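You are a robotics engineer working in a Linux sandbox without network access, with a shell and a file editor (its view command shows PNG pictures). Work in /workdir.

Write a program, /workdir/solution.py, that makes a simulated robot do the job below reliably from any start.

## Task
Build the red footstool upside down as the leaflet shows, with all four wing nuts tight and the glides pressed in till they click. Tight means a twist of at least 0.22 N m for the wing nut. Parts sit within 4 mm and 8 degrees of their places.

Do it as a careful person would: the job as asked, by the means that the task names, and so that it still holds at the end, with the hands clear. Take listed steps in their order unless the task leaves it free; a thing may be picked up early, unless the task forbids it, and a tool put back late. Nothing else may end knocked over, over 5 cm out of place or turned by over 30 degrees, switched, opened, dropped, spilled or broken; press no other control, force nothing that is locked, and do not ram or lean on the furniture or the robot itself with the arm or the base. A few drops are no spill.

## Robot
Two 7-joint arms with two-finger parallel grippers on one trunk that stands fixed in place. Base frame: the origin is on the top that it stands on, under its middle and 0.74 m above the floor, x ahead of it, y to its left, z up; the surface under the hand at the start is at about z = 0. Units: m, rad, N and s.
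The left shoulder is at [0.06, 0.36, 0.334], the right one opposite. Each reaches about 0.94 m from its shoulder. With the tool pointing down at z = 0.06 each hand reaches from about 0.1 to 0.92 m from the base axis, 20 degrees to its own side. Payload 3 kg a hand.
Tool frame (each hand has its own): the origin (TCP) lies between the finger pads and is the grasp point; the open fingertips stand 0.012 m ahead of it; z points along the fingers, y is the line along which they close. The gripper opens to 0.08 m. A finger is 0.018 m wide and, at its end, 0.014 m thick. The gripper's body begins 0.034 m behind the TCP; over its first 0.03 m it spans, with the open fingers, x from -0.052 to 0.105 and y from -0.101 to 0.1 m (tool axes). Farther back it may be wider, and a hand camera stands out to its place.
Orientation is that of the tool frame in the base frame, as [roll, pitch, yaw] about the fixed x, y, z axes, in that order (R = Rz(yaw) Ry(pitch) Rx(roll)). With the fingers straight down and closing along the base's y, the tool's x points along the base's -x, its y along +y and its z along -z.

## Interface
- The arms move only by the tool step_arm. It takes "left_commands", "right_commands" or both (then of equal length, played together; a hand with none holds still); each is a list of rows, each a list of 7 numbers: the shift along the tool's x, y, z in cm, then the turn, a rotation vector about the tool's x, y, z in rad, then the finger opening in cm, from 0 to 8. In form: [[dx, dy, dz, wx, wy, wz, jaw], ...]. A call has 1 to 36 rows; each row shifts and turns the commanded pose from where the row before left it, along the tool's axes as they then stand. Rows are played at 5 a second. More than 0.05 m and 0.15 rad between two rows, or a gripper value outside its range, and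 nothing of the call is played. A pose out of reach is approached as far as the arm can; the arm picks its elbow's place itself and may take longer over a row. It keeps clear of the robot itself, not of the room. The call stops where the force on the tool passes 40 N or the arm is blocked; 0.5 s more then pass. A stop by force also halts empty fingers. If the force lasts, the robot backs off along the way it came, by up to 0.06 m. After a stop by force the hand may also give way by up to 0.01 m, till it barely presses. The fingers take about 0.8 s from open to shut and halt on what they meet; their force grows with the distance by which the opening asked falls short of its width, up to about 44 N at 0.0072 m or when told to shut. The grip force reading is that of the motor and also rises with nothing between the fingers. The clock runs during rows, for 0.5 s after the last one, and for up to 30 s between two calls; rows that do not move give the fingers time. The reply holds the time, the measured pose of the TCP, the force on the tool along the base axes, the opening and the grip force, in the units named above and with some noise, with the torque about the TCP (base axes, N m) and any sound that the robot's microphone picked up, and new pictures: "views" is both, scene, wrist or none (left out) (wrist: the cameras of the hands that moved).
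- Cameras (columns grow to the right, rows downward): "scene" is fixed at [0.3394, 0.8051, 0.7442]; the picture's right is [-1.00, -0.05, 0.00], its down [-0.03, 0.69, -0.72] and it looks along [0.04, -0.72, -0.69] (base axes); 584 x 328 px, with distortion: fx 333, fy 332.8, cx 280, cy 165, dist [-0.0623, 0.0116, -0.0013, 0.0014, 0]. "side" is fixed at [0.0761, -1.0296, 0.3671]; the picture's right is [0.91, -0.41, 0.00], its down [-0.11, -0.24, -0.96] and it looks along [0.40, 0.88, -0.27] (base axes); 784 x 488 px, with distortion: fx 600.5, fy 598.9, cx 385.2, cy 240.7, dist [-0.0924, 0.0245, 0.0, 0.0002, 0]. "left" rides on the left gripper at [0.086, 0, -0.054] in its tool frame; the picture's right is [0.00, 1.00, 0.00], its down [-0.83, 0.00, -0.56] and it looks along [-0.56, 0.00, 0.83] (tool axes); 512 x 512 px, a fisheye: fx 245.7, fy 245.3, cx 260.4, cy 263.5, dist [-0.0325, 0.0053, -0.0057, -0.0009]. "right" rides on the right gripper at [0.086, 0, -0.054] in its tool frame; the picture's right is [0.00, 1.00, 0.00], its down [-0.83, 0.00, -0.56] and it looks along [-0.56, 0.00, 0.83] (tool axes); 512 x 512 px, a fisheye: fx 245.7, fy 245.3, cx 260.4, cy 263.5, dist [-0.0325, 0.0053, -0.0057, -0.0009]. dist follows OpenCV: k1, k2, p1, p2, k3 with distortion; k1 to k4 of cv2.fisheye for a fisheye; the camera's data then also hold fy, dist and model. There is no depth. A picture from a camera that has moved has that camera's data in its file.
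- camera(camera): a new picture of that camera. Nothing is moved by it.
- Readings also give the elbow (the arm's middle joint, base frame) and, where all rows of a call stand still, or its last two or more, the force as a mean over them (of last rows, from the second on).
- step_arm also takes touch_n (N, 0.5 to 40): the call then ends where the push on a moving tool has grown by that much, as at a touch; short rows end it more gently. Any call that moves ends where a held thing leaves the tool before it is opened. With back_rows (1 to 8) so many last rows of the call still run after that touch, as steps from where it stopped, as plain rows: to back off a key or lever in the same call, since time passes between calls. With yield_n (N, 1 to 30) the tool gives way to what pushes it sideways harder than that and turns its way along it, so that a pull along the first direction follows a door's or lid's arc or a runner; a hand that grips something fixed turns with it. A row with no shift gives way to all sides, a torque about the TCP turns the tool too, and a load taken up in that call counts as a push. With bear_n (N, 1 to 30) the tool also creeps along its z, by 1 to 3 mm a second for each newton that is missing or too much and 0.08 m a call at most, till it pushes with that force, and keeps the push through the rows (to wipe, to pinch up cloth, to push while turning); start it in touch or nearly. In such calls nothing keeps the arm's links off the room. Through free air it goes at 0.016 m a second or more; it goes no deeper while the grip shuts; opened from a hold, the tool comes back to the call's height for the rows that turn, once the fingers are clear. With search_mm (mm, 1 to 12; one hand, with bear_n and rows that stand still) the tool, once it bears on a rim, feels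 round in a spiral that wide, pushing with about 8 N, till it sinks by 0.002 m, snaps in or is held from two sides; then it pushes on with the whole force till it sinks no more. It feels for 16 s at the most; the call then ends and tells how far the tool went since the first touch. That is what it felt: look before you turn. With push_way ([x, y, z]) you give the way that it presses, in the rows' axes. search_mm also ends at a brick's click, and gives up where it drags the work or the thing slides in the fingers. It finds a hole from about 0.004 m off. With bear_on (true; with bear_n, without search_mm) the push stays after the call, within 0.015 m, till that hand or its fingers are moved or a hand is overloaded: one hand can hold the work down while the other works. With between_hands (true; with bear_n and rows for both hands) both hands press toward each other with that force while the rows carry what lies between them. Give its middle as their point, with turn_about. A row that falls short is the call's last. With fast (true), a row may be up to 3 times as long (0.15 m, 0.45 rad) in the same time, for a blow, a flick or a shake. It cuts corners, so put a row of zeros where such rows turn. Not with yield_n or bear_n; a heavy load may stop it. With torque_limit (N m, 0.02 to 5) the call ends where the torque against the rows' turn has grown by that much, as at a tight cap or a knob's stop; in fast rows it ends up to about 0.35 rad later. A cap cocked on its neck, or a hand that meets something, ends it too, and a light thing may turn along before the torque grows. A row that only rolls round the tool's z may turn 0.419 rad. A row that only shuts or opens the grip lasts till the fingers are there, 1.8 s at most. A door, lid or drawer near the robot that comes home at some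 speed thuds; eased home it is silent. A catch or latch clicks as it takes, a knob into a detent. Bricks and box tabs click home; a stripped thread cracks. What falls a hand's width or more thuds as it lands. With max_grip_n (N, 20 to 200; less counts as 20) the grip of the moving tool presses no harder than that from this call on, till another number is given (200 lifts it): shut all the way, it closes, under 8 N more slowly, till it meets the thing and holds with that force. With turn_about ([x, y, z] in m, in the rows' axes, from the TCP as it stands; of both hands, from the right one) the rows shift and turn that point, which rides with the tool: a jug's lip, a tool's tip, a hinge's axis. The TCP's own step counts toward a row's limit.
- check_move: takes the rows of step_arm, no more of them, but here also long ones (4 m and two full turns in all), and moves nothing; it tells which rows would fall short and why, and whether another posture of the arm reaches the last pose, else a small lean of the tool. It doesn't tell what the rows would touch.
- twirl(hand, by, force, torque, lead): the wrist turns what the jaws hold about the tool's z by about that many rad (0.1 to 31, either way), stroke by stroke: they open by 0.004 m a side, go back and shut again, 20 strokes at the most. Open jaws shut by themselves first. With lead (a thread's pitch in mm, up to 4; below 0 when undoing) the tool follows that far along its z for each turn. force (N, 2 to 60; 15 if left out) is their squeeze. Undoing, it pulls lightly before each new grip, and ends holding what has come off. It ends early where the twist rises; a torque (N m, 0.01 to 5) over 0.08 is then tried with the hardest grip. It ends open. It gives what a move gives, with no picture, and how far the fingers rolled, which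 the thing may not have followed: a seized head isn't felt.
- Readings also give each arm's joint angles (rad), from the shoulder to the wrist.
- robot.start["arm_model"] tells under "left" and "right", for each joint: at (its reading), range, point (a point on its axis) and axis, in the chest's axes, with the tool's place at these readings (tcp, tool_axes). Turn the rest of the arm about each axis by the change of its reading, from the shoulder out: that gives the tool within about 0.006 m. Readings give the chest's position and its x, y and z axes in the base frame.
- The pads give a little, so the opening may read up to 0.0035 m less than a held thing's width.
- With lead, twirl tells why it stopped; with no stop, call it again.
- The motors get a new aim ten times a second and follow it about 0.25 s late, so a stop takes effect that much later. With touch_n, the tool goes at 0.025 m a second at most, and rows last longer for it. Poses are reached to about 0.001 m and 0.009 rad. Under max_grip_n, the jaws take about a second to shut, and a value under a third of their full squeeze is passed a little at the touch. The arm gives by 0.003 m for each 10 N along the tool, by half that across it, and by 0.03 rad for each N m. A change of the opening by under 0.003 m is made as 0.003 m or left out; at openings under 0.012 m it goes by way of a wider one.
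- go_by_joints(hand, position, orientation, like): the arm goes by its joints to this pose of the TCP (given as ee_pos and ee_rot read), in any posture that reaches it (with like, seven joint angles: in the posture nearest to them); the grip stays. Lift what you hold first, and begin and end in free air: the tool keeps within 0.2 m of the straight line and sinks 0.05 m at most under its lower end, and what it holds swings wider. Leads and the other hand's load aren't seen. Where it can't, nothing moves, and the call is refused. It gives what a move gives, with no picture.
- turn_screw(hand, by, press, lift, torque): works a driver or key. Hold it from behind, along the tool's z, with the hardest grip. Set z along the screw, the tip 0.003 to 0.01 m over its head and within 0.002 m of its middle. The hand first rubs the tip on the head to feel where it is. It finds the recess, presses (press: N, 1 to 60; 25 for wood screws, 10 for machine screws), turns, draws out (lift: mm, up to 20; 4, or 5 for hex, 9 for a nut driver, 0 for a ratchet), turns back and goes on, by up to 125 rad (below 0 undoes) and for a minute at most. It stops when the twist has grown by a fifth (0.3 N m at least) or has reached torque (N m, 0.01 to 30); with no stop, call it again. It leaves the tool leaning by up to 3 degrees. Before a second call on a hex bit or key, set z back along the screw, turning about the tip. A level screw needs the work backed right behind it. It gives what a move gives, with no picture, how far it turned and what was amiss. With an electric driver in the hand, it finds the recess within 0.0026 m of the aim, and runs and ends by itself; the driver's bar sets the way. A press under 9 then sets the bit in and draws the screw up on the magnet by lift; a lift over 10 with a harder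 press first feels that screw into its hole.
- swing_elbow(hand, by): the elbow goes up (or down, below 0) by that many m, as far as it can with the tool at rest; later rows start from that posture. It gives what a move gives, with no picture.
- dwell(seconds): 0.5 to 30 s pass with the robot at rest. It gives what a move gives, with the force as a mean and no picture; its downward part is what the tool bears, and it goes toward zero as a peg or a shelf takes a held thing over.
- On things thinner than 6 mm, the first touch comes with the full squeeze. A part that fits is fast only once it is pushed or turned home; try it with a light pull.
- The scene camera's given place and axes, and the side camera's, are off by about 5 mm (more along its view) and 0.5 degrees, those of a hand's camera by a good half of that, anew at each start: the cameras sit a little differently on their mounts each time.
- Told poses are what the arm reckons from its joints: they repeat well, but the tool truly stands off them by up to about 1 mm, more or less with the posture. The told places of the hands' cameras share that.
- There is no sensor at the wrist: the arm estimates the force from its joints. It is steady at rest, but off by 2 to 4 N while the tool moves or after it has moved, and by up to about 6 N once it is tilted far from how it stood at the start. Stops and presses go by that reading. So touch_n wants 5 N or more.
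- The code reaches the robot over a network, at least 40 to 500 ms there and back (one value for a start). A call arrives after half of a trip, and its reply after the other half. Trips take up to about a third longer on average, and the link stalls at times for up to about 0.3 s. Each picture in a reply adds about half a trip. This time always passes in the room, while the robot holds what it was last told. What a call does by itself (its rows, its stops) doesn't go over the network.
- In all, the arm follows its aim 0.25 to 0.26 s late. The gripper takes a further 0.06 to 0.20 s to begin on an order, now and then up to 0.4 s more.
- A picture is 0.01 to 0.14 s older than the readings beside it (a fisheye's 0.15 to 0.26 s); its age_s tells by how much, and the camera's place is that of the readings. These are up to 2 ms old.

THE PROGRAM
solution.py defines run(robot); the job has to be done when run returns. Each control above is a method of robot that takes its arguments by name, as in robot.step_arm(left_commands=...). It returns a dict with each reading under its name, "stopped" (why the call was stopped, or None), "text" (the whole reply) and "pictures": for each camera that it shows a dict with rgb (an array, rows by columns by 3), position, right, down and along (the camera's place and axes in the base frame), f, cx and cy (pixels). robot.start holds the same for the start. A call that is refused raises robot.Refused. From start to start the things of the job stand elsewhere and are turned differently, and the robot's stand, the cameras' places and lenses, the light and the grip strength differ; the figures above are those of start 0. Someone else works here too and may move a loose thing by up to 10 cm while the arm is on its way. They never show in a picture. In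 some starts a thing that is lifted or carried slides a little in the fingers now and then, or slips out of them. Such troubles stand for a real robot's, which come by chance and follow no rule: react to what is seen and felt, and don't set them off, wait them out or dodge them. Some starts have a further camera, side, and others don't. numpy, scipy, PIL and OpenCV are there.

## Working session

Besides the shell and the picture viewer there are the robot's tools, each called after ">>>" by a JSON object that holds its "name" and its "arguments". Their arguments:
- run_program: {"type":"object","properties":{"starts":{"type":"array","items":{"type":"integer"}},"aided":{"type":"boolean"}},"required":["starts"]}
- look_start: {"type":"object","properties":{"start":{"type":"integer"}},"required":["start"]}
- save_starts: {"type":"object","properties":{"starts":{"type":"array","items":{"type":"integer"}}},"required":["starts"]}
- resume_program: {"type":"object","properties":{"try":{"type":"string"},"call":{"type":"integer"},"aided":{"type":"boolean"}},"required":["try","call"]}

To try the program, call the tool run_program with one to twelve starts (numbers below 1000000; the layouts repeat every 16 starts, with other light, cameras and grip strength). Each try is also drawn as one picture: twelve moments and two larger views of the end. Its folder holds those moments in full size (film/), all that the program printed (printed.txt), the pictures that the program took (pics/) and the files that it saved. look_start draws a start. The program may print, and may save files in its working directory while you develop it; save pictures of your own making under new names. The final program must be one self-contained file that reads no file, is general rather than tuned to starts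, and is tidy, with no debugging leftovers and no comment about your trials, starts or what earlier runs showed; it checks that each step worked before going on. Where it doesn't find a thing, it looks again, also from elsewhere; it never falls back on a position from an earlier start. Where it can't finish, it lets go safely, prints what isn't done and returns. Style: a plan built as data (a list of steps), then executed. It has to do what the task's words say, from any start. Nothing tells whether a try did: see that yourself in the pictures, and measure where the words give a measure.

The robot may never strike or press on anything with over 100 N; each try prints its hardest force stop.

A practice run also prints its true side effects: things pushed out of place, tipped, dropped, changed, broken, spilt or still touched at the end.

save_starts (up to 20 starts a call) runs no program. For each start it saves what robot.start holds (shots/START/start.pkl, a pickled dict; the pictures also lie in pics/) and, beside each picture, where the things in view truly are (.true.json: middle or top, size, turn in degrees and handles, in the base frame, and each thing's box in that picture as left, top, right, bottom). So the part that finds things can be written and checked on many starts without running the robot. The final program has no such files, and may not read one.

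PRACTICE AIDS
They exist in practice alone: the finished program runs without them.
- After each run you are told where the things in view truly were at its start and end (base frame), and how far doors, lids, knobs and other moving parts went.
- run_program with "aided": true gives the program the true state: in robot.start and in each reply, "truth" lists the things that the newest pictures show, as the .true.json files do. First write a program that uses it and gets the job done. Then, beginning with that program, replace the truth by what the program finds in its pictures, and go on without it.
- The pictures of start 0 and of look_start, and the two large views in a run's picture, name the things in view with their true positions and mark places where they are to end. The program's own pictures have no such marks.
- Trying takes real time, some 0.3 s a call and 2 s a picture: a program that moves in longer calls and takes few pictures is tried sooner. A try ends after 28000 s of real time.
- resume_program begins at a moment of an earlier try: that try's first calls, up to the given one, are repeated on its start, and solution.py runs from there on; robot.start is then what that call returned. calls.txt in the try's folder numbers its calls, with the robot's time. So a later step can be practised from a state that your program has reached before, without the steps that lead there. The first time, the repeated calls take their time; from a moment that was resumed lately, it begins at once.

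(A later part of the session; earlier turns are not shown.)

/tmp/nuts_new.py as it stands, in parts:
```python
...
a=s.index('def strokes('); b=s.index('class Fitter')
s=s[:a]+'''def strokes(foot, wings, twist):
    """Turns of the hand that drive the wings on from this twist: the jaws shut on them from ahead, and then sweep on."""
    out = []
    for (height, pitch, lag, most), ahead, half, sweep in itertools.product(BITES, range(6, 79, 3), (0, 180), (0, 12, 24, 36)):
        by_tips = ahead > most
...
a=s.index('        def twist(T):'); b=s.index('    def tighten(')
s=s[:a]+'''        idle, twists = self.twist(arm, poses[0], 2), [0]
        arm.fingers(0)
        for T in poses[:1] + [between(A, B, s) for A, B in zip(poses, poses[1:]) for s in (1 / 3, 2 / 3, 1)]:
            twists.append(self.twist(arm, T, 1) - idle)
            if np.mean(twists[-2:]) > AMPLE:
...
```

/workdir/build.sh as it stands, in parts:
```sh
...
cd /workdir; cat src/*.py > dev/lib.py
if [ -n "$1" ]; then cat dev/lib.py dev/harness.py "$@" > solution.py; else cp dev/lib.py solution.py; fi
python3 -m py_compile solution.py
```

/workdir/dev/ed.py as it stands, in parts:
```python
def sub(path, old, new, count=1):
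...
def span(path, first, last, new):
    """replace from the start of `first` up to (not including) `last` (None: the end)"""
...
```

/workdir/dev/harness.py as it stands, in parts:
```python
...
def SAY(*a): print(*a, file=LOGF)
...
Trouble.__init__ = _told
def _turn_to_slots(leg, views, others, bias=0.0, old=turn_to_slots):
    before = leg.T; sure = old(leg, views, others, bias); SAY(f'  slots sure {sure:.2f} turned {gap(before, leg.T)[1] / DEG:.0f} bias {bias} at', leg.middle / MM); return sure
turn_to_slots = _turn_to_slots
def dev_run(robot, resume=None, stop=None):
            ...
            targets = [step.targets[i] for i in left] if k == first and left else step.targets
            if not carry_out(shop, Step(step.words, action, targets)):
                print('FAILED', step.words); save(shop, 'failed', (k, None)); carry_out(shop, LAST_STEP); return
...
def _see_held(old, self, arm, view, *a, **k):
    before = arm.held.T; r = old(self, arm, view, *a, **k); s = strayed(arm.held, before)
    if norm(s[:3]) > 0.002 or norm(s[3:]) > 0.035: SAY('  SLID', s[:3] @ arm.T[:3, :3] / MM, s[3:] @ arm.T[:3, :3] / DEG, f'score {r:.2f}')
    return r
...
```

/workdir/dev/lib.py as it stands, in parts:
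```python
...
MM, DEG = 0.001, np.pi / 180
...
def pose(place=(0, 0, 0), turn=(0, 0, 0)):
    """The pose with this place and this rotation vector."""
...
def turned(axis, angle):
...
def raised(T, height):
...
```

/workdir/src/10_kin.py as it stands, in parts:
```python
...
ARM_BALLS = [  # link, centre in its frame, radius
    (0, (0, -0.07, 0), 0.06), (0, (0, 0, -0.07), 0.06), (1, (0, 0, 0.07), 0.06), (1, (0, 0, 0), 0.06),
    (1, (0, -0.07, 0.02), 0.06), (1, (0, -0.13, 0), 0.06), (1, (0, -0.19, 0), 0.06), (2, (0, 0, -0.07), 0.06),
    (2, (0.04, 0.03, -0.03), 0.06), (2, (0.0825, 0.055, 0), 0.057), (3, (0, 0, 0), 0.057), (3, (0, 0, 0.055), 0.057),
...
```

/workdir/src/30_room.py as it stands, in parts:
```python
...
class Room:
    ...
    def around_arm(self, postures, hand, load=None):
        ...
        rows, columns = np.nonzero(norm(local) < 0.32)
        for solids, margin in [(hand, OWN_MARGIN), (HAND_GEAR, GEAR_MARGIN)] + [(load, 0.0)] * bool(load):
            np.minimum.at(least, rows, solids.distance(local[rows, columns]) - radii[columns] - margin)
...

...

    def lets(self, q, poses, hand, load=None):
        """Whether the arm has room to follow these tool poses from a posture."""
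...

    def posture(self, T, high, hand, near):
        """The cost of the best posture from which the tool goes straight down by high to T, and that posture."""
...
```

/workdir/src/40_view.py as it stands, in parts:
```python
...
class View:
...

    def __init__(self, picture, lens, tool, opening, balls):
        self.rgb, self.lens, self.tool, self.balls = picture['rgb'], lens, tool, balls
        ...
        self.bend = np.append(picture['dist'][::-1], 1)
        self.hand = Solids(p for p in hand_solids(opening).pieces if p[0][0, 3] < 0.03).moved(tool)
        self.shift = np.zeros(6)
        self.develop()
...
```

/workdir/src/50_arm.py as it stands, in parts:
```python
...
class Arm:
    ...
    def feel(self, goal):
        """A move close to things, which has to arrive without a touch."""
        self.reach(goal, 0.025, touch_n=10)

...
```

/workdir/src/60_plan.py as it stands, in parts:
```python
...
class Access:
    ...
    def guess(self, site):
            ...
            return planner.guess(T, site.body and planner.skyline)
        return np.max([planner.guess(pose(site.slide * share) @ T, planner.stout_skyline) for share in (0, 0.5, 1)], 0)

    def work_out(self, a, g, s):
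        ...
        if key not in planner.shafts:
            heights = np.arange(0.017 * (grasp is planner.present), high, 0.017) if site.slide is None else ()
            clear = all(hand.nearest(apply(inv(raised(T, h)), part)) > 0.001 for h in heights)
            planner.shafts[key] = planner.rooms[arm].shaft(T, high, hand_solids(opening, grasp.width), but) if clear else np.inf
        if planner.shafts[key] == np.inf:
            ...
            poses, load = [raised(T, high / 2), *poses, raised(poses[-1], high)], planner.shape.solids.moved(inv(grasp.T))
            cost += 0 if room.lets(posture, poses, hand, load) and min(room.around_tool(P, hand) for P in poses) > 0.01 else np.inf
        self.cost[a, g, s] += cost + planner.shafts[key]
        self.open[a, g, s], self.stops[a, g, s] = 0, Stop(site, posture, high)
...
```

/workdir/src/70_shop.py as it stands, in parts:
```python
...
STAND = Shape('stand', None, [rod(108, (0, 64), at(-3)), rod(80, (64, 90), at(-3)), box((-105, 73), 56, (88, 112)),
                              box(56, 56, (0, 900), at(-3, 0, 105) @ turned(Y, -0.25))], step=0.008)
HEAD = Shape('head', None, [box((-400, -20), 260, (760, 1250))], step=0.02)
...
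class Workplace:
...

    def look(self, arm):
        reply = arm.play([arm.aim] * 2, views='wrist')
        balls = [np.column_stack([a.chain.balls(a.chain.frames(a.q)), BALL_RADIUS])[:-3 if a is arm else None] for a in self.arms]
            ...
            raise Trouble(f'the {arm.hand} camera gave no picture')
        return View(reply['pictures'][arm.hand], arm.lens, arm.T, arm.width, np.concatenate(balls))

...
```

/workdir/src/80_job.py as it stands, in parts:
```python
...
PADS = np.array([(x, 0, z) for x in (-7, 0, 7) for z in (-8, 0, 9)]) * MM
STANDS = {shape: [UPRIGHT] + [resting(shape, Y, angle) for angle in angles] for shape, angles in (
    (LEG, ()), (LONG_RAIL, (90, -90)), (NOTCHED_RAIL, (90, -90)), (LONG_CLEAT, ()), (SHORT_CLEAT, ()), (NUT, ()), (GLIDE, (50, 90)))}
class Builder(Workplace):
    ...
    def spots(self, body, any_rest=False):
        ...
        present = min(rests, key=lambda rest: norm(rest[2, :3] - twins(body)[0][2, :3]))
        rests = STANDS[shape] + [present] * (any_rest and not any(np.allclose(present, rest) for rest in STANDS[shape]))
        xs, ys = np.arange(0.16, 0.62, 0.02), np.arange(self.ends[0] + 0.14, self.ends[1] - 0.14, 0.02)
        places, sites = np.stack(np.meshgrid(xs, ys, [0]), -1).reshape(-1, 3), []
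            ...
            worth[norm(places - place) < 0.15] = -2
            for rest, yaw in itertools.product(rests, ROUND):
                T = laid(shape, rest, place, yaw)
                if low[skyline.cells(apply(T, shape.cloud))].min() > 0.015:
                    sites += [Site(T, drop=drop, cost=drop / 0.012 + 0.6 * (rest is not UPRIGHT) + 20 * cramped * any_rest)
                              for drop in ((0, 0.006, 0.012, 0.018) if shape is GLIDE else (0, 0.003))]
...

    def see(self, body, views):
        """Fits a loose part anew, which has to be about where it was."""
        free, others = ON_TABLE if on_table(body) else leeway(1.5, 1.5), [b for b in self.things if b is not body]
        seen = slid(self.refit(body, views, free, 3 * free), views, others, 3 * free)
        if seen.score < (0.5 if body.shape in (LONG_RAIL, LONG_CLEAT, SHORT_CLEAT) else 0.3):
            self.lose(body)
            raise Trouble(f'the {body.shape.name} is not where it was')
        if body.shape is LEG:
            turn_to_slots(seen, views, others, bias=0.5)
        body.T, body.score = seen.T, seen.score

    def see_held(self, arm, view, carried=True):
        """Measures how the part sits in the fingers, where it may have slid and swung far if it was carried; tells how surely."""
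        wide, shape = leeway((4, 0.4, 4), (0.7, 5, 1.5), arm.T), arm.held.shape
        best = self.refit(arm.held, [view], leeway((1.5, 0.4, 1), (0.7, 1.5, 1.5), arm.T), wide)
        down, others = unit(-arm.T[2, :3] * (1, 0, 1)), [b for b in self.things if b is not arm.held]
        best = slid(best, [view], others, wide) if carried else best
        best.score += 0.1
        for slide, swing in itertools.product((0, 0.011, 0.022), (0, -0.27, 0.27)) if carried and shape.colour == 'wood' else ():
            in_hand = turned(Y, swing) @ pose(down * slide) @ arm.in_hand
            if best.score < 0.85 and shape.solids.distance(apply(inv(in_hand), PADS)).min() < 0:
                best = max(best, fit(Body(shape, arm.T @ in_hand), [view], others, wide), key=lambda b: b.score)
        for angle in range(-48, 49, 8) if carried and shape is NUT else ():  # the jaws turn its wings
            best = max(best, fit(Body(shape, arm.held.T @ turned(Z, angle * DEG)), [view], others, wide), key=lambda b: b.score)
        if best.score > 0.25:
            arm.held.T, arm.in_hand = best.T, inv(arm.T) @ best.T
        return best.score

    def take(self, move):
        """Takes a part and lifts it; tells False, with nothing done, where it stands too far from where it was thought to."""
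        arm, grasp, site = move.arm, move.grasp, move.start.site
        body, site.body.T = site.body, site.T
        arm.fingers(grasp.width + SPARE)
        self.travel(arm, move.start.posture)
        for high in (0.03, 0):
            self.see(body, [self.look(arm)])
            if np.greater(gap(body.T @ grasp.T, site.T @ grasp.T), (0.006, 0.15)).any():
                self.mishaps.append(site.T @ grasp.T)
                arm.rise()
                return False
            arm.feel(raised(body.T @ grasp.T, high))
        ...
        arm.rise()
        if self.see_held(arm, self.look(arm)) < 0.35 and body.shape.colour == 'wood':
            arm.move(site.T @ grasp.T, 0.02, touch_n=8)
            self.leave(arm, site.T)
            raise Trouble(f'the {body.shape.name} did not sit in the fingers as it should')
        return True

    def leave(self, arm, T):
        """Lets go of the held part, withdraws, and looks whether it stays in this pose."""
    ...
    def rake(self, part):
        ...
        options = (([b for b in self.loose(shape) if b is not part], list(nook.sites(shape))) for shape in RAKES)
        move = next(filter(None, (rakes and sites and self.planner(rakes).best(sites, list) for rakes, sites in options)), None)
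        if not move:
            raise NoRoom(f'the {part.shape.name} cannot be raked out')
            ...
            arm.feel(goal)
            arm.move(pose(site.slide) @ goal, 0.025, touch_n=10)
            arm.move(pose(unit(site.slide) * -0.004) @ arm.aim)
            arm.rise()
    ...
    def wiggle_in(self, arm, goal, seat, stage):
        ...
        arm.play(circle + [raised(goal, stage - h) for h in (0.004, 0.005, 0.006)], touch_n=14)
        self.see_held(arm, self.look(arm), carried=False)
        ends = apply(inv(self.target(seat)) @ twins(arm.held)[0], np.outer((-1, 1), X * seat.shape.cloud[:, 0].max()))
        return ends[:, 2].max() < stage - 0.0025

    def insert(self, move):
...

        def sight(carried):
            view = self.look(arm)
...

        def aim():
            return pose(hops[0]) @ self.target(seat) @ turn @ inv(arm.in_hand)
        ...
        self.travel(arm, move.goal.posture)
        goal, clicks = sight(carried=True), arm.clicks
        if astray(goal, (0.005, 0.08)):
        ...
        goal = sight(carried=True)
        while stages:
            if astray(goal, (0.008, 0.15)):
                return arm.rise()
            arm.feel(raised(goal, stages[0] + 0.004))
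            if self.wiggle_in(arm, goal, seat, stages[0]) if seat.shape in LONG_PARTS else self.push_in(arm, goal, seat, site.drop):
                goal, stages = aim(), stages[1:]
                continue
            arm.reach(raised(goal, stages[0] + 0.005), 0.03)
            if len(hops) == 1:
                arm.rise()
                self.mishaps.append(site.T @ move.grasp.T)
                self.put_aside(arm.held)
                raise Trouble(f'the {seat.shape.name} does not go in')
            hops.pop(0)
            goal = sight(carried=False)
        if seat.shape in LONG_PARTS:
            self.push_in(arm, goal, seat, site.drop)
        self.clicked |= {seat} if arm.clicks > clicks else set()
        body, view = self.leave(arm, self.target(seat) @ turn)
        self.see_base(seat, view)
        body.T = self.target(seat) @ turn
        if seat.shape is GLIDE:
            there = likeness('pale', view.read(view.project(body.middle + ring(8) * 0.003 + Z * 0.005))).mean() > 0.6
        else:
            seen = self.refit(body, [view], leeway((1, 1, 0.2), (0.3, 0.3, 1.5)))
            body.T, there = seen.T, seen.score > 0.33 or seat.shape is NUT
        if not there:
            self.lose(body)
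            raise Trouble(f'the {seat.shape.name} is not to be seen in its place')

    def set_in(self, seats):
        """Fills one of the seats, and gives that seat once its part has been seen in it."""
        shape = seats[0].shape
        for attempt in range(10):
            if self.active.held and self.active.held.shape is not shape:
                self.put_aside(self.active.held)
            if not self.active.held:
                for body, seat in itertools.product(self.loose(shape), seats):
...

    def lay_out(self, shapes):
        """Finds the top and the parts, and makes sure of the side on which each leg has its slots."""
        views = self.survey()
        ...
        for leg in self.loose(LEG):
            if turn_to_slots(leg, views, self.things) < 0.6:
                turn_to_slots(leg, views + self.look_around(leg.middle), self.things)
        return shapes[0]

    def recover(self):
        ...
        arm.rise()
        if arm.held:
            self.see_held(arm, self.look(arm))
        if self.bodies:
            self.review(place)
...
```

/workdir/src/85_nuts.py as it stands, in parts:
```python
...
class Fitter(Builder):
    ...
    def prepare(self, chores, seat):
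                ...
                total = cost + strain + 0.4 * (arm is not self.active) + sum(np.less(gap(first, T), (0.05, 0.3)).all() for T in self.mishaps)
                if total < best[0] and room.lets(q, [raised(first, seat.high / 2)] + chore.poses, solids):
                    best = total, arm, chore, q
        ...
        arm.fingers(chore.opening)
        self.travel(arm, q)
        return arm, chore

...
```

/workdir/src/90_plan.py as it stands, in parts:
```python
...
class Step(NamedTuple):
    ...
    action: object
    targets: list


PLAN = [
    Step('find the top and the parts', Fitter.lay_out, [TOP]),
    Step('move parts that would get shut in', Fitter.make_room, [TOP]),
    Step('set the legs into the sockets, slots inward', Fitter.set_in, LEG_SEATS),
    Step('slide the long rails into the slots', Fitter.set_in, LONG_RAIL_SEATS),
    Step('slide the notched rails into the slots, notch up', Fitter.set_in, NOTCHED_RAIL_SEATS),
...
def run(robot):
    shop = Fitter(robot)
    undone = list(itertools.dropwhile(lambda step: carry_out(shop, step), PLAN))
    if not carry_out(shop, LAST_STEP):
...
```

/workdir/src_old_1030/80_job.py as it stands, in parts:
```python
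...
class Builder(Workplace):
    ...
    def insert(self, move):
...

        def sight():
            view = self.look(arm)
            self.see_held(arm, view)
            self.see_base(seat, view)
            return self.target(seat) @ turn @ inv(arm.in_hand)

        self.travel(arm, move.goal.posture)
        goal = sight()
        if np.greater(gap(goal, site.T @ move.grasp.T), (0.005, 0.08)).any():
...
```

```bash
cd /workdir; cp -r src src_old_1800; cat src/00_head.py | sed -n 1,85p; sed -n '/^class Solids/,/^def line/p' src/20_shapes.py; sed -n '/^class Shape/,$p' src/20_shapes.py; cat dev/ed.py
```

```text
"""Builds the red footstool upside down, as its leaflet shows."""
import contextlib
import copy
import itertools
import re
from dataclasses import dataclass, field
from typing import NamedTuple

import cv2
import numpy as np
from scipy import ndimage
from scipy.spatial import cKDTree
from scipy.spatial.transform import Rotation

cv2.setNumThreads(1)
X, Y, Z = np.eye(3)
MM, DEG = 0.001, np.pi / 180
HANDS = ('left', 'right')


# ---------------------------------------------------------------- poses (4 x 4 matrices)

def pose(place=(0, 0, 0), turn=(0, 0, 0)):
    """The pose with this place and this rotation vector."""
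    T = np.eye(4)
    T[:3, :3] = cv2.Rodrigues(np.array(turn, float))[0]
    T[:3, 3] = place
    return T


def turned(axis, angle):
    return pose(turn=axis * angle)


def raised(T, height):
    return pose(Z * height) @ T


def inv(T):
    out = np.zeros_like(T)
    out[..., :3, :3] = np.swapaxes(T[..., :3, :3], -1, -2)
    out[..., :3, 3] = -np.einsum('...ji,...j->...i', T[..., :3, :3], T[..., :3, 3])
    out[..., 3, 3] = 1
    return out


def apply(T, points):
    return np.asarray(points) @ np.swapaxes(T[..., :3, :3], -1, -2) + (T[:3, 3] if T.ndim == 2 else T[..., None, :3, 3])


def rotvec(R):
    return Rotation.from_matrix(R[..., :3, :3]).as_rotvec()


def norm(v):
    return np.sqrt(np.einsum('...i,...i', v, v))


def unit(v):
    return v / np.maximum(norm(v), 1e-12)[..., None]


def gap(A, B):
    """Distance and angle between two poses."""
    return norm(A[:3, 3] - B[:3, 3]), norm(rotvec(inv(A) @ B))


def between(A, B, share):
    """The pose at this share of the straight way from A to B."""
    T = A @ pose(turn=rotvec(inv(A) @ B) * share)
    T[:3, 3] = A[:3, 3] + share * (B[:3, 3] - A[:3, 3])
    return T


def yaw_of(T):
    return np.arctan2(T[1, 0], T[0, 0])


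def wrap(angle, period=2 * np.pi):
    return (angle + period / 2) % period - period / 2


def hand_down(place, yaw=0.0, pitch=0.0):
    """A tool pose with the fingers down; pitch lifts the camera, and at yaw 0 the camera is on the robot's side."""
    return pose(place, Z * yaw) @ turned(Y, np.pi) @ turned(Y, pitch)
class Solids:
    """A union of boxes and cylinders, each given as (pose, half sizes, is a cylinder along its z)."""

    def __init__(self, pieces):
        self.pieces = list(pieces)
        self.frames = np.array([p[0] for p in self.pieces]).reshape(-1, 4, 4)
        self.half = np.array([p[1] for p in self.pieces]).reshape(-1, 3)
        self.round = np.array([p[2] for p in self.pieces], bool)
        self.into = inv(self.frames)
        signs = np.array(list(itertools.product((-1, 1), repeat=3)))
        self.corners = apply(self.frames, signs * self.half[:, None]).reshape(-1, 3)

    def __add__(self, other):
        return Solids(self.pieces + other.pieces)

    def moved(self, T):
        return Solids((T @ frame, half, is_round) for frame, half, is_round in self.pieces)

    def distance(self, points):
        """The signed distance of points from the union."""
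        local = np.abs(apply(self.into, points))
        over = local - self.half[:, None]
        over[self.round, :, 0] = np.hypot(local[self.round, :, 0], local[self.round, :, 1]) - self.half[self.round, :1]
        over[self.round, :, 1] = -1
        return (norm(np.maximum(over, 0)) + np.minimum(over.max(-1), 0)).min(0)

    def nearest(self, points):
        """The distance of the nearest of these points, if it is within 4 cm."""
        points = points[((points > self.corners.min(0) - 0.04) & (points < self.corners.max(0) + 0.04)).all(1)]
        if len(points) > 400:
            rough = self.distance(points[::7])
            centres = points[::7][np.argsort(rough)[:12]]
            points = points[cKDTree(centres).query(points, distance_upper_bound=0.02)[0] < 1]
        return self.distance(points).min() if len(points) else 0.04

    def hides(self, points, eye, grow=-0.0003):
        """Which points lie behind the union, seen from the eye."""
        start = apply(self.into, points)
        way, half = apply(self.into, eye[None]) - start + 1e-12, self.half[:, None] + grow
        a, b = (-half - start) / way, (half - start) / way
        enter, leave = np.minimum(a, b).max(-1), np.maximum(a, b).min(-1)
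        s, w = start[self.round, :, :2], way[self.round, :, :2]
        ww = (w * w).sum(-1)
        middle = -(s * w).sum(-1) / ww
        reach = middle ** 2 - ((s * s).sum(-1) - half[self.round, :, 0] ** 2) / ww
        reach = np.sign(reach) * np.sqrt(np.abs(reach))
        enter[self.round] = np.maximum(enter[self.round], middle - reach)
        leave[self.round] = np.minimum(leave[self.round], middle + reach)
        return ((enter < leave) & (leave > 0) & (enter < 1)).any(0)

    def surface(self, step):
        """Points on the union's surface, at most this far apart, and their normals."""
        points, normals = [], []
        for frame, half, is_round in self.pieces:
            line = [np.linspace(-h, h, int(np.ceil(2 * h / step)) + 1) for h in half]
            faces = [(k, s) for k in ((2,) if is_round else (0, 1, 2)) for s in (-1, 1)]
            for k, s in faces:
                p = np.stack(np.meshgrid(*line[:k], [s * half[k]], *line[k + 1:]), -1).reshape(-1, 3)
                p = p[norm(p[:, :2]) < half[0]] if is_round else p
                points.append(apply(frame, p))
                normals.append(np.tile(s * frame[:3, k], (len(p), 1)))
            if is_round:
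                out = np.repeat(ring(max(8, int(2 * np.pi * half[0] / step) + 1)), len(line[2]), 0)
                points.append(apply(frame, out * half[0] + np.resize(line[2], len(out))[:, None] * Z))
                normals.append(out @ frame[:3, :3].T)
        points, normals = np.concatenate(points), np.concatenate(normals)
        outside = self.distance(points + normals * 1e-4) > 0
        return points[outside], normals[outside]


def ring(count):
    angles = np.arange(count) * 2 * np.pi / count
    return np.stack([np.cos(angles), np.sin(angles), 0 * angles], 1)


def box(x, y, z, frame=np.eye(4)):
    """A box from its spans in mm; a single number stands for a width about the middle."""
    spans = np.array([s if np.ndim(s) else (-s / 2, s / 2) for s in (x, y, z)]) * MM
    return frame @ pose(spans.mean(1)), np.abs(spans[:, 1] - spans[:, 0]) / 2, False


def rod(diameter, z, frame=np.eye(4)):
    return box(diameter, diameter, z, frame)[:2] + (True,)


def at(x=0.0, y=0.0, z=0.0):
    return pose(np.array([x, y, z]) * MM)


class Edge(NamedTuple):
    """A sample of an edge: the normals of the faces that meet there, the way out, and the colour on its inner side."""
    point: np.ndarray
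    way: np.ndarray
    face: np.ndarray
    flank: np.ndarray
    out: np.ndarray
    colour: str = 'own'


class Girth(NamedTuple):
    """A sample of a round stretch, whose outline depends on where it is seen from."""
    point: np.ndarray
    axis: np.ndarray
    radius: float
    slope: float
    colour: str


def line(a, b, face, flank, step=4.0, least=2):
class Shape:
    """A kind of thing: its solids for collisions, and its edges and round stretches for the cameras."""

    def __init__(self, name, colour, pieces, edges=(), girths=(), step=0.004):
        self.name, self.colour, self.solids = name, colour, Solids(pieces)
        self.edges, self.girths = Edge(*map(np.array, zip(*edges))) if edges else None, None
        if girths:
            self.girths = Girth(*map(np.array, zip(*girths)))
        self.cloud, self.normals = self.solids.surface(step)
        self.middle = (self.cloud.min(0) + self.cloud.max(0)) / 2
        self.radius = norm(self.cloud - self.middle).max()

    def lines(self, eye):
        """The edges that face the eye: points, directions, ways out, whether on the outline, and inner colours."""
        e, g = self.edges, self.girths
        facing = np.stack([(unit(eye - e.point) * n).sum(1) for n in (e.face, e.flank)])
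        rim = facing.min(0) < 0
        colour = np.where(rim | (e.colour != 'own'), e.colour, 'any')
        parts = [[a[facing.max(0) > 0.08] for a in (e.point, e.way, e.out, rim, colour)]]
        if g is not None:
            above = ((eye - g.point) * g.axis).sum(1)
            aside = eye - g.point - above[:, None] * g.axis
            cos = ((g.radius + g.slope * above) / np.maximum(norm(aside), 1e-9)).clip(-1, 1)[:, None]
            for side in (-1, 1):
                out = unit(aside) * cos + side * np.cross(g.axis, unit(aside)) * np.sqrt(1 - cos ** 2)
                columns = g.point + out * g.radius[:, None], unit(g.axis + out * g.slope[:, None]), out, above < 9, g.colour
                parts.append([a[np.abs(cos[:, 0]) < 0.9] for a in columns])
        return [np.concatenate(column) for column in zip(*parts)]


class Assembly:
    """Several bodies as one shape for the cameras, in the frame of the first."""

    def __init__(self, bodies):
        self.members = [(body.shape, inv(bodies[0].T) @ body.T) for body in bodies]
        self.middle = bodies[0].shape.middle
        self.solids = Solids(piece for shape, T in self.members for piece in shape.solids.moved(T).pieces)

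    def lines(self, eye):
        parts = []
        for shape, T in self.members:
            point, way, out, rim, colour = shape.lines(apply(inv(T), eye))
            parts.append([apply(T, point), way @ T[:3, :3].T, out @ T[:3, :3].T, rim, np.where(colour == 'own', shape.colour, colour)])
        return [np.concatenate(column) for column in zip(*parts)]


@dataclass(eq=False)
class Body:
    shape: Shape
    T: np.ndarray
    score: float = 0.0

    @property
    def middle(self):
        return apply(self.T, self.shape.middle)


def hand_solids(opening, shut=None):
    """The gripper with its camera, in the tool frame; with shut, also what the fingers sweep as they close that far."""
    inner, outer = (opening if shut is None else shut) / MM / 2, opening / MM / 2
    camera = at(91, 0, -63) @ turned(Y, -34 * DEG)
    pieces = [box(47, 206, (-108, -34)), box(64, 120, (-108, -62)), box((-53, -20), 30, (-78, -41)),
              box(28, 28, 25, camera), box(60, 12, 10, at(55, 0, -82) @ turned(Y, -22 * DEG)), rod(90, (-160, -104))]
    for s in (-1, 1):
        pieces += [box(18, (s * inner, s * (outer + 14.5)), (-2, 12)),
                   box(20, (s * inner, s * (outer + 20)), (-15, -2)),
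                   box(22, (s * inner, s * (outer + 27)), (-36, -15))]
    return Solids(pieces)
def sub(path, old, new, count=1):
    path = '/workdir/' + path
    s = open(path).read()
    assert s.count(old) >= 1, (path, old)
    open(path, 'w').write(s.replace(old, new, count))
def span(path, first, last, new):
    """replace from the start of `first` up to (not including) `last` (None: the end)"""
    path = '/workdir/' + path
    s = open(path).read(); a = s.index(first); b = len(s) if last is None else s.index(last, a + 1)
    open(path, 'w').write(s[:a] + new + s[b:])
```

```bash
cd /workdir/dev; cat > /tmp/e.py <<'E'
from ed import *
# --- link 1 flares towards the shoulder
sub('src/10_kin.py', """    (0, (0, -0.07, 0), 0.06), (0, (0, 0, -0.07), 0.06), (1, (0, 0, 0.07), 0.06), (1, (0, 0, 0), 0.06),
""", """    (0, (0, -0.07, 0), 0.06), (0, (0, -0.05, -0.06), 0.062), (0, (0, -0.015, -0.125), 0.064), (0, (0, 0, -0.07), 0.06),
    (1, (0, 0, 0.07), 0.06), (1, (0, 0, 0), 0.06),
""")
sub('src/30_room.py', "+ [(load, 0.0)] * bool(load)", "+ [(load, 0.004)] * bool(load)")
span('src/30_room.py', "    def lets(self", "    def posture(self", '''    def along(self, q, poses, hand, load=None):
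        """The arm's least clearance as it follows these tool poses from a posture; 0 where it can't follow them."""
        way, miss = self.chain.follow(q, poses)
        return self.around_arm(way, hand, load).min() if miss < 0.001 and self.chain.slack(way).min() > 0.04 else 0

''')
sub('src/85_nuts.py', "room.lets(q, [raised(first, seat.high / 2)] + chore.poses, solids):", "room.along(q, [raised(first, seat.high / 2)] + chore.poses, solids) > 0.002:")
sub('src/60_plan.py', """            cost += 0 if room.lets(posture, poses, hand, load) and min(room.around_tool(P, hand) for P in poses) > 0.01 else np.inf
""", """            least = min(room.along(posture, poses, hand, load), *(room.around_tool(P, hand) - 0.008 for P in poses))
            cost += 2 * max(0, 1 - least / 0.02) ** 2 if least > 0.002 else np.inf
""")
sub('src/60_plan.py', """        return np.max([planner.guess(pose(site.slide * share) @ T, planner.stout_skyline) for share in (0, 0.5, 1)], 0)
""", """        swings = np.where(norm(planner.levers @ T[:2, :3].T) < 0.02, 0, np.inf)
        return np.float32(swings + np.max([planner.guess(pose(site.slide * share) @ T, planner.stout_skyline) for share in (0, 0.5, 1)], 0))
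""")
sub('src/60_plan.py', """            heights = np.arange(0.017 * (grasp is planner.present), high, 0.017) if site.slide is None else ()
            clear = all(hand.nearest(apply(inv(raised(T, h)), part)) > 0.001 for h in heights)
""", """            gaps = [hand.nearest(apply(inv(raised(T, h)), part)) for h in np.arange(0, high, 0.017)]
            clear = site.slide is not None or min(gaps) > min(0.001, gaps[0] - 0.0005 if grasp is planner.present else 1)
""")
# --- views with the load in the way
sub('src/40_view.py', "def __init__(self, picture, lens, tool, opening, balls):", "def __init__(self, picture, lens, tool, opening, balls, load=None):")
sub('src/40_view.py', """        self.hand = Solids(p for p in hand_solids(opening).pieces if p[0][0, 3] < 0.03).moved(tool)
""", """        self.hand = Solids([p for p in hand_solids(opening).pieces if p[0][0, 3] < 0.03] + (load.pieces if load else [])).moved(tool)
""")
sub('src/70_shop.py', "    def look(self, arm):\n", "    def look(self, arm, load=None):\n")
sub('src/70_shop.py', "arm.width, np.concatenate(balls))", "arm.width, np.concatenate(balls), load)")
sub('src/70_shop.py', """        self.travel(arm, q)
        return self.look(arm)""", """        self.travel(arm, q)
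        return self.look(arm, arm.load)""")
sub('src/70_shop.py', """at(-3, 0, 105) @ turned(Y, -0.25))], step=0.008)""", """at(-3, 0, 105) @ turned(Y, -0.25)),
                              *(box((-95, 68), 192, (0, 20), at(0, y)) for y in (-360, 360))], step=0.008)  # with the arms' feet""")
sub('src/50_arm.py', '''        """A move close to things, which has to arrive without a touch."""
        self.reach(goal, 0.025, touch_n=10)''', '''        """A move close to things, which has to arrive without a touch; a tilted hand reckons the force less well."""
        self.reach(goal, 0.025, touch_n=17 + 7 * float(goal[2, 2]))''')
# --- the job
span('src/80_job.py', "    def see(self, body, views):", "    def leave(self", '''    def see(self, body, views):
        """Fits a loose part anew, which has to be about where it was."""
        free, others = ON_TABLE if on_table(body) else leeway(1.5, 1.5), [b for b in self.things if b is not body]
        seen = slid(self.refit(body, views, free, 3 * free), views, others, 3 * free)
        if seen.score < 0.32:
            self.lose(body)
            raise Trouble(f'the {body.shape.name} is not where it was')
        if body.shape is LEG:
            turn_to_slots(seen, views, others, bias=0.5)
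        body.T, body.score = seen.T, seen.score

    def see_held(self, arm, view, carried=True):
        """Measures how the part sits in the fingers, where it may have slid and swung if it was carried; tells whether that is known."""
        shape, others = arm.held.shape, [b for b in self.things if b is not arm.held]
        if len(Trace(arm.held, view, others, 0)) < 8:  # a leg hides it
            return True
        wide, down = leeway((4, 0.4, 4), (0.7, 5, 1.5), arm.T), unit(-arm.T[2, :3] * (1, 0, 1))
        best = self.refit(arm.held, [view], leeway((1.5, 0.4, 1), (0.7, 1.5, 1.5), arm.T), wide)
        best = slid(best, [view], others, wide) if carried else best
        best.score += 0.1
        if shape is NUT:  # the jaws turn its wings
            guesses = [(arm.in_hand @ turned(Z, angle * DEG), 0.85) for angle in range(-48, 49, 8)]
        else:
            guesses = [(turned(Y, swing) @ pose(down * slide) @ arm.in_hand, enough) for slide, swing, enough in SLIPS]
        for in_hand, enough in guesses if carried and shape is not GLIDE else ():
            if best.score < enough and (shape is NUT or shape.solids.distance(apply(inv(in_hand), PADS)).min() < 0):
                seen = fit(Body(shape, arm.T @ in_hand), [view], others, wide)
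                inside = -hand_solids(arm.width).nearest(apply(inv(arm.T) @ seen.T, shape.cloud))
                if seen.score > max(best.score, 0.95 - enough) and inside < (0.002 if shape is NUT else 0.006):
                    best = seen
        arm.held.score = best.score
        if best.score > 0.25:
            arm.held.T, arm.in_hand = best.T, inv(arm.T) @ best.T
        return best.score > 0.33 or shape is GLIDE

    def draw_off(self, arm):
        """Draws the held part off an arm's base, on which it would drag as it is lifted."""
        out = np.concatenate([apply(arm.held.T, arm.held.shape.cloud) - a.chain.shoulder for a in self.arms]) * (1, 1, 0)
        out = out[norm(out).argmin()]
        T = pose(unit(out) * (0.083 - norm(out)) + 0.004 * Z) @ arm.aim
        if norm(out) < 0.078 and self.room(arm).shaft(T, HOVER, arm.solids) < np.inf:
            arm.feel(T)

    def take(self, move):
        """Takes a part and lifts it; tells False, with nothing done, where it stands too far from where it was thought to."""
        arm, grasp, site = move.arm, move.grasp, move.start.site
        body, site.body.T = site.body, site.T
        arm.fingers(grasp.width + SPARE)
        self.travel(arm, move.start.posture)
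        for high in (0.03, 0):
            self.see(body, [self.look(arm)])
            if np.greater(gap(body.T @ grasp.T, site.T @ grasp.T), (0.006, 0.15)).any():
                self.mishaps.append(site.T @ grasp.T)
                arm.rise()
                return False
            arm.feel(raised(body.T @ grasp.T, high))
        arm.fingers(0)
        if arm.empty or not 0.6 * (HUB_LOW * MM if body.shape is NUT else grasp.width) < arm.width < grasp.width + 0.004:
            raise Trouble(f'the fingers missed the {body.shape.name}')
        arm.held, arm.in_hand = body, inv(grasp.T)
        self.draw_off(arm)
        arm.rise()
        if not self.see_held(arm, self.look(arm)):
            arm.move(raised(arm.aim, (site.T @ grasp.T - arm.aim)[2, 3]), 0.02, touch_n=8)
            self.leave(arm, site.T)
            self.mishaps.append(site.T @ grasp.T)
            raise Trouble(f'the {body.shape.name} did not sit in the fingers as it should')
        return True

''')
sub('src/80_job.py', "STANDS = {", """SLIPS = [(slide, swing, 0.85) for slide in (0, 0.011, 0.022) for swing in (0, -0.27, 0.27)] \\
    + [(0, side * swing, 0.5) for swing in (0.5, 0.75, 1, 1.25, 1.5) for side in (-1, 1)]  # and the score that makes each needless
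STANDS = {""")
sub('src/80_job.py', """        self.see_held(arm, self.look(arm))
        goal = site.T @ inv(arm.in_hand)
        arm.feel(raised(goal, site.drop + 0.008))
        arm.move(raised(goal, site.drop or -0.002), 0.006, touch_n=6)
""", """        known = self.see_held(arm, self.look(arm))
        goal = site.T @ inv(arm.in_hand)
        if known:
            arm.feel(raised(goal, site.drop + 0.008))
        arm.move(raised(goal, site.drop or -0.002), 0.006 if known else 0.015, touch_n=6 if known else 10)
""")
sub('src/80_job.py', """        move = next(filter(None, (rakes and sites and self.planner(rakes).best(sites, list) for rakes, sites in options)), None)
""", """        moves = [self.planner(rakes).best(sites, list) for rakes, sites in options if rakes and sites]
        move = min(filter(None, moves), key=lambda move: move.cost, default=None)
""")
sub('src/80_job.py', """        self.see_held(arm, self.look(arm))
        goal = raised(site.T, site.drop) @ inv(arm.in_hand)
        if np.less(gap(goal, site.T @ move.grasp.T), (0.03, 0.15)).all():
""", """        known = self.see_held(arm, self.look(arm))
        goal = raised(site.T, site.drop) @ inv(arm.in_hand)
        if known and np.less(gap(goal, site.T @ move.grasp.T), (0.03, 0.15)).all():
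""")
sub('src/80_job.py', "0.025, touch_n=10)\n            arm.move(pose(unit", "0.025, touch_n=20)\n            arm.move(pose(unit")
sub('src/80_job.py', """        self.see_held(arm, self.look(arm), carried=False)
        ends = """, """        known = self.see_held(arm, self.look(arm), carried=False)
        ends = """)
sub('src/80_job.py', "return ends[:, 2].max() < stage - 0.0025", "return known and ends[:, 2].max() < stage - 0.0025")
span('src/80_job.py', "        def sight(carried):", "        def aim():", '''        def sight():
            view = self.look(arm)
            if not self.see_held(arm, view):
                raise Trouble(f'the {seat.shape.name} is not to be seen in the fingers')
            self.see_base(seat, view)
            return aim()

''')
sub('src/80_job.py', "sight(carried=True)", "sight()", 2)
sub('src/80_job.py', "goal = sight(carried=False)", "goal = sight()")
span('src/80_job.py', "        while stages:", "    def set_in(self", '''        while stages:
            if astray(goal, (0.008, 0.15)):
                return arm.rise()
            arm.feel(raised(goal, stages[0] + 0.004))
            passed = seat.shape not in LONG_PARTS or self.wiggle_in(arm, goal, seat, stages[0])
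            if passed and (len(stages) > 1 or self.push_in(arm, aim(), seat, site.drop)):
                goal, stages = aim(), stages[1:]
                continue
            arm.reach(raised(goal, stages[0] + 0.005), 0.03)
            if len(hops) == 1:
                arm.rise()
                self.mishaps.append(site.T @ move.grasp.T)
                self.put_aside(arm.held)
                raise Trouble(f'the {seat.shape.name} does not go in')
            hops.pop(0)
            goal = sight()
        self.clicked |= {seat} if arm.clicks > clicks else set()
        body, view = self.leave(arm, self.target(seat) @ turn)
        self.see_base(seat, view)
        body.T = self.target(seat) @ turn
        self.see_seated(body, seat, view)

    def see_seated(self, body, seat, view):
        """Fits a part that was left in a seat; where one view does not show it there, more are taken."""
        if seat.shape is GLIDE:
            there = likeness('pale', view.read(view.project(body.middle + ring(8) * 0.003 + Z * 0.005))).mean() > 0.6
        else:
            leeways = [leeway((1, 1, 0.2), (0.3, 0.3, 1.5))] + [leeway((2, 2, 10), (4, 4, 2))] * (seat.shape in LONG_PARTS)
            seen = self.refit(body, [view], *leeways)
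            if seat.shape is not NUT and not (seen.score > 0.45 and self.sits(seen, seat)):
                seen = self.refit(body, [view] + self.look_around(body.middle), *leeways)
            body.T, there = seen.T, seen.score > 0.42 or seat.shape is NUT
        if not there:
            self.lose(body)
            raise Trouble(f'the {seat.shape.name} is not to be seen in its place')

''')
sub('src/80_job.py', '''    def lay_out(self, shapes):
        """Finds the top and the parts, and makes sure of the side on which each leg has its slots."""''', '''    def see_slots(self, leg, views):
        """Makes sure of the sides on which a leg has its slots, with more views where these leave a doubt."""
        if turn_to_slots(copy.copy(leg), views, [b for b in self.things if b is not leg]) < 0.6:
            views = views + self.look_around(leg.middle)
        turn_to_slots(leg, views, self.things, bias=0.1)

    def check_slots(self, groups):
        """Looks whether each leg has its slots inward, and sets it in anew where it has not."""
        for seat in groups[0]:
            if seat not in self.built:
                self.set_in([seat])
        views = self.look_around(self.top.middle)
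        for seat in groups[0]:
            self.see_slots(self.built[seat], views)
            if not self.sits(self.built[seat], seat):
                del self.built[seat]
                raise Trouble('a leg has its slots the wrong way')
        return groups[0]

    def lay_out(self, shapes):
        """Finds the top and the parts."""''')
sub('src/80_job.py', """            if turn_to_slots(leg, views, self.things) < 0.6:
                turn_to_slots(leg, views + self.look_around(leg.middle), self.things)
""", """            self.see_slots(leg, views)
""")
sub('src/80_job.py', """        if arm.held:
            self.see_held(arm, self.look(arm))
        if self.bodies:""", """        if arm.held and not self.see_held(arm, self.look(arm)):
            self.put_aside(arm.held)
        if self.bodies:""")
span('src/80_job.py', "        rests = STANDS[shape] + [present]", "        xs, ys =", '''        rests = [(rest, 0.6 * (rest is not UPRIGHT)) for rest in STANDS[shape]]
        rests += [(present, 0.6)] * (any_rest and not any(np.allclose(present, rest) for rest in STANDS[shape]))
        if any_rest and body is self.active.held:  # at a pinch it is let go just as it hangs
            hanging = hand_down((0, 0, 0)) @ self.active.in_hand
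            rests.append((raised(hanging, 0.002 - apply(hand_down((0, 0, 0)), self.active.solids.corners)[:, 2].min()), 8))
''')
sub('src/80_job.py', "for rest, yaw in itertools.product(rests, ROUND):", "for (rest, cost), yaw in itertools.product(rests, ROUND):")
sub('src/80_job.py', "cost=drop / 0.012 + 0.6 * (rest is not UPRIGHT) + 20", "cost=cost + drop / 0.012 + 20")
sub('src/90_plan.py', """    targets: list
""", """    targets: list
    needed: bool = True
""")
sub('src/90_plan.py', "Fitter.make_room, [TOP]),", "Fitter.make_room, [TOP], needed=False),")
sub('src/90_plan.py', """    Step('slide the long rails""", """    Step('look whether the slots face inward', Fitter.check_slots, [LEG_SEATS]),
    Step('slide the long rails""")
sub('src/90_plan.py', "lambda step: carry_out(shop, step), PLAN", "lambda step: carry_out(shop, step) or not step.needed, PLAN")
sub('dev/harness.py', "if not carry_out(shop, Step(step.words, action, targets)):", "if not carry_out(shop, Step(step.words, action, targets)) and step.needed:")
sub('dev/harness.py', "f'score {r:.2f}')", "f'score {arm.held.score:.2f}')\n    if not r: SAY('  UNSURE held', f'{arm.held.score:.2f}')")
sub('dev/harness.py', "def _turn_to_slots(leg, views, others, bias=0.0,", "def _turn_to_slots(leg, views, others, bias=0.0,")
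E
PYTHONPATH=. python3 /tmp/e.py; cd ..; ./build.sh dev/tail.py; grep -n "lets(" src/*.py dev/t_*.py; grep -n "BALL_RADIUS\|\[:-3" src/*.py | cut -c1-140
```

```text
src/10_kin.py:19:BALL_LINK, BALL_CENTRE, BALL_RADIUS = (np.array(column) for column in zip(*ARM_BALLS))
src/30_room.py:52:        self.radii = np.concatenate([BASE_BALLS[:, 3], BASE_BALLS[:, 3], BALL_RADIUS, HAND_BALLS[:, 3]])
src/30_room.py:70:        things = np.min([things, z, WALL - x, x - BACK_WALL], 0) - BALL_RADIUS[moving]
src/30_room.py:72:        radii = np.concatenate([self.radii, BALL_RADIUS[near_end]])
src/30_room.py:73:        far = norm(balls[:, far_end, None] - fixed[:, None]) - BALL_RADIUS[far_end, None] - radii
src/30_room.py:74:        elbow = norm(balls[:, moving & ~far_end, None] - self.balls) - BALL_RADIUS[moving & ~far_end, None] - self.radii
src/70_shop.py:79:        balls = [np.column_stack([a.chain.balls(a.chain.frames(a.q)), BALL_RADIUS])[:-3 if a is arm else None] for a in se
```

```bash
cd /workdir; ls; ls dev src runs | head -150; wc -l src/*.py
```

```text
__pycache__
build.sh
data
dev
log.txt
pics
runs
shots
solution.py
src
src_old_0920
src_old_1010
src_old_1030
src_old_1350
src_old_1500
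src_old_1530
src_old_1630_fingerpush
src_old_1800
start0
dev:
all_detect.sh
both.sh
ck.py
dims.py
dv.py
ed.py
fake.py
geo.py
harness.py
lg.sh
lib.py
lib0.py
maps.py
mont.py
nutlog.sh
probes.py
scores.py
t1.py
t2.py
t3.py
t4.py
t5.py
t6.py
t7.py
t8.py
t_asm.py
t_balls.py
t_blame.py
t_blame2.py
t_body.py
t_cover.py
t_crank.py
t_detect.py
t_ease.py
t_full.py
t_hover.py
t_n5.py
t_notch.py
t_own.py
t_path.py
t_plan.py
t_probe2.py
t_push.py
t_rake.py
t_seat.py
t_small.py
t_stand.py
t_stand2.py
t_start.py
t_survey.py
t_why.py
t_x.py
t_yaws.py
tail.py
tail1.py
tw.py
tw.sh
vv.py

runs:
002_start0
003_start0
004_start0
004_start14
004_start15
004_start4
006_start1
007_start0
007_start10
007_start11
007_start12
007_start2
007_start3
007_start4
007_start5
007_start6
007_start7
007_start8
007_start9
008_start13
008_start14
008_start15
008_start17
009_start14
010_start14
011_start14
012_start14
013_start14
014_start14
014_start2
014_start4
015_start14
016_start14
017_start14
018_start14
019_start14
020_start14
021_start14
022_start14
023_start14
024_start14
025_start14
026_start14
027_start14
028_start14
029_start14
030_start14
031_start14
031_start5
032_start16
032_start18
032_start20
032_start23
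032_start30
033_start30
034_start32
034_start34
034_start36
034_start37
034_start39
034_start41
034_start45
035_start58
035_start63
036_start49
036_start51
036_start54
036_start56
036_start60
036_start79

src:
00_head.py
10_kin.py
20_shapes.py
25_parts.py
30_room.py
40_view.py
45_find.py
50_arm.py
60_plan.py
70_shop.py
75_seats.py
78_rake.py
80_job.py
85_nuts.py
90_plan.py
    85 src/00_head.py
   100 src/10_kin.py
   234 src/20_shapes.py
   116 src/25_parts.py
   199 src/30_room.py
   279 src/40_view.py
   266 src/45_find.py
   132 src/50_arm.py
   221 src/60_plan.py
   201 src/70_shop.py
    30 src/75_seats.py
    61 src/78_rake.py
   384 src/80_job.py
   186 src/85_nuts.py
    53 src/90_plan.py
  2547 total
```

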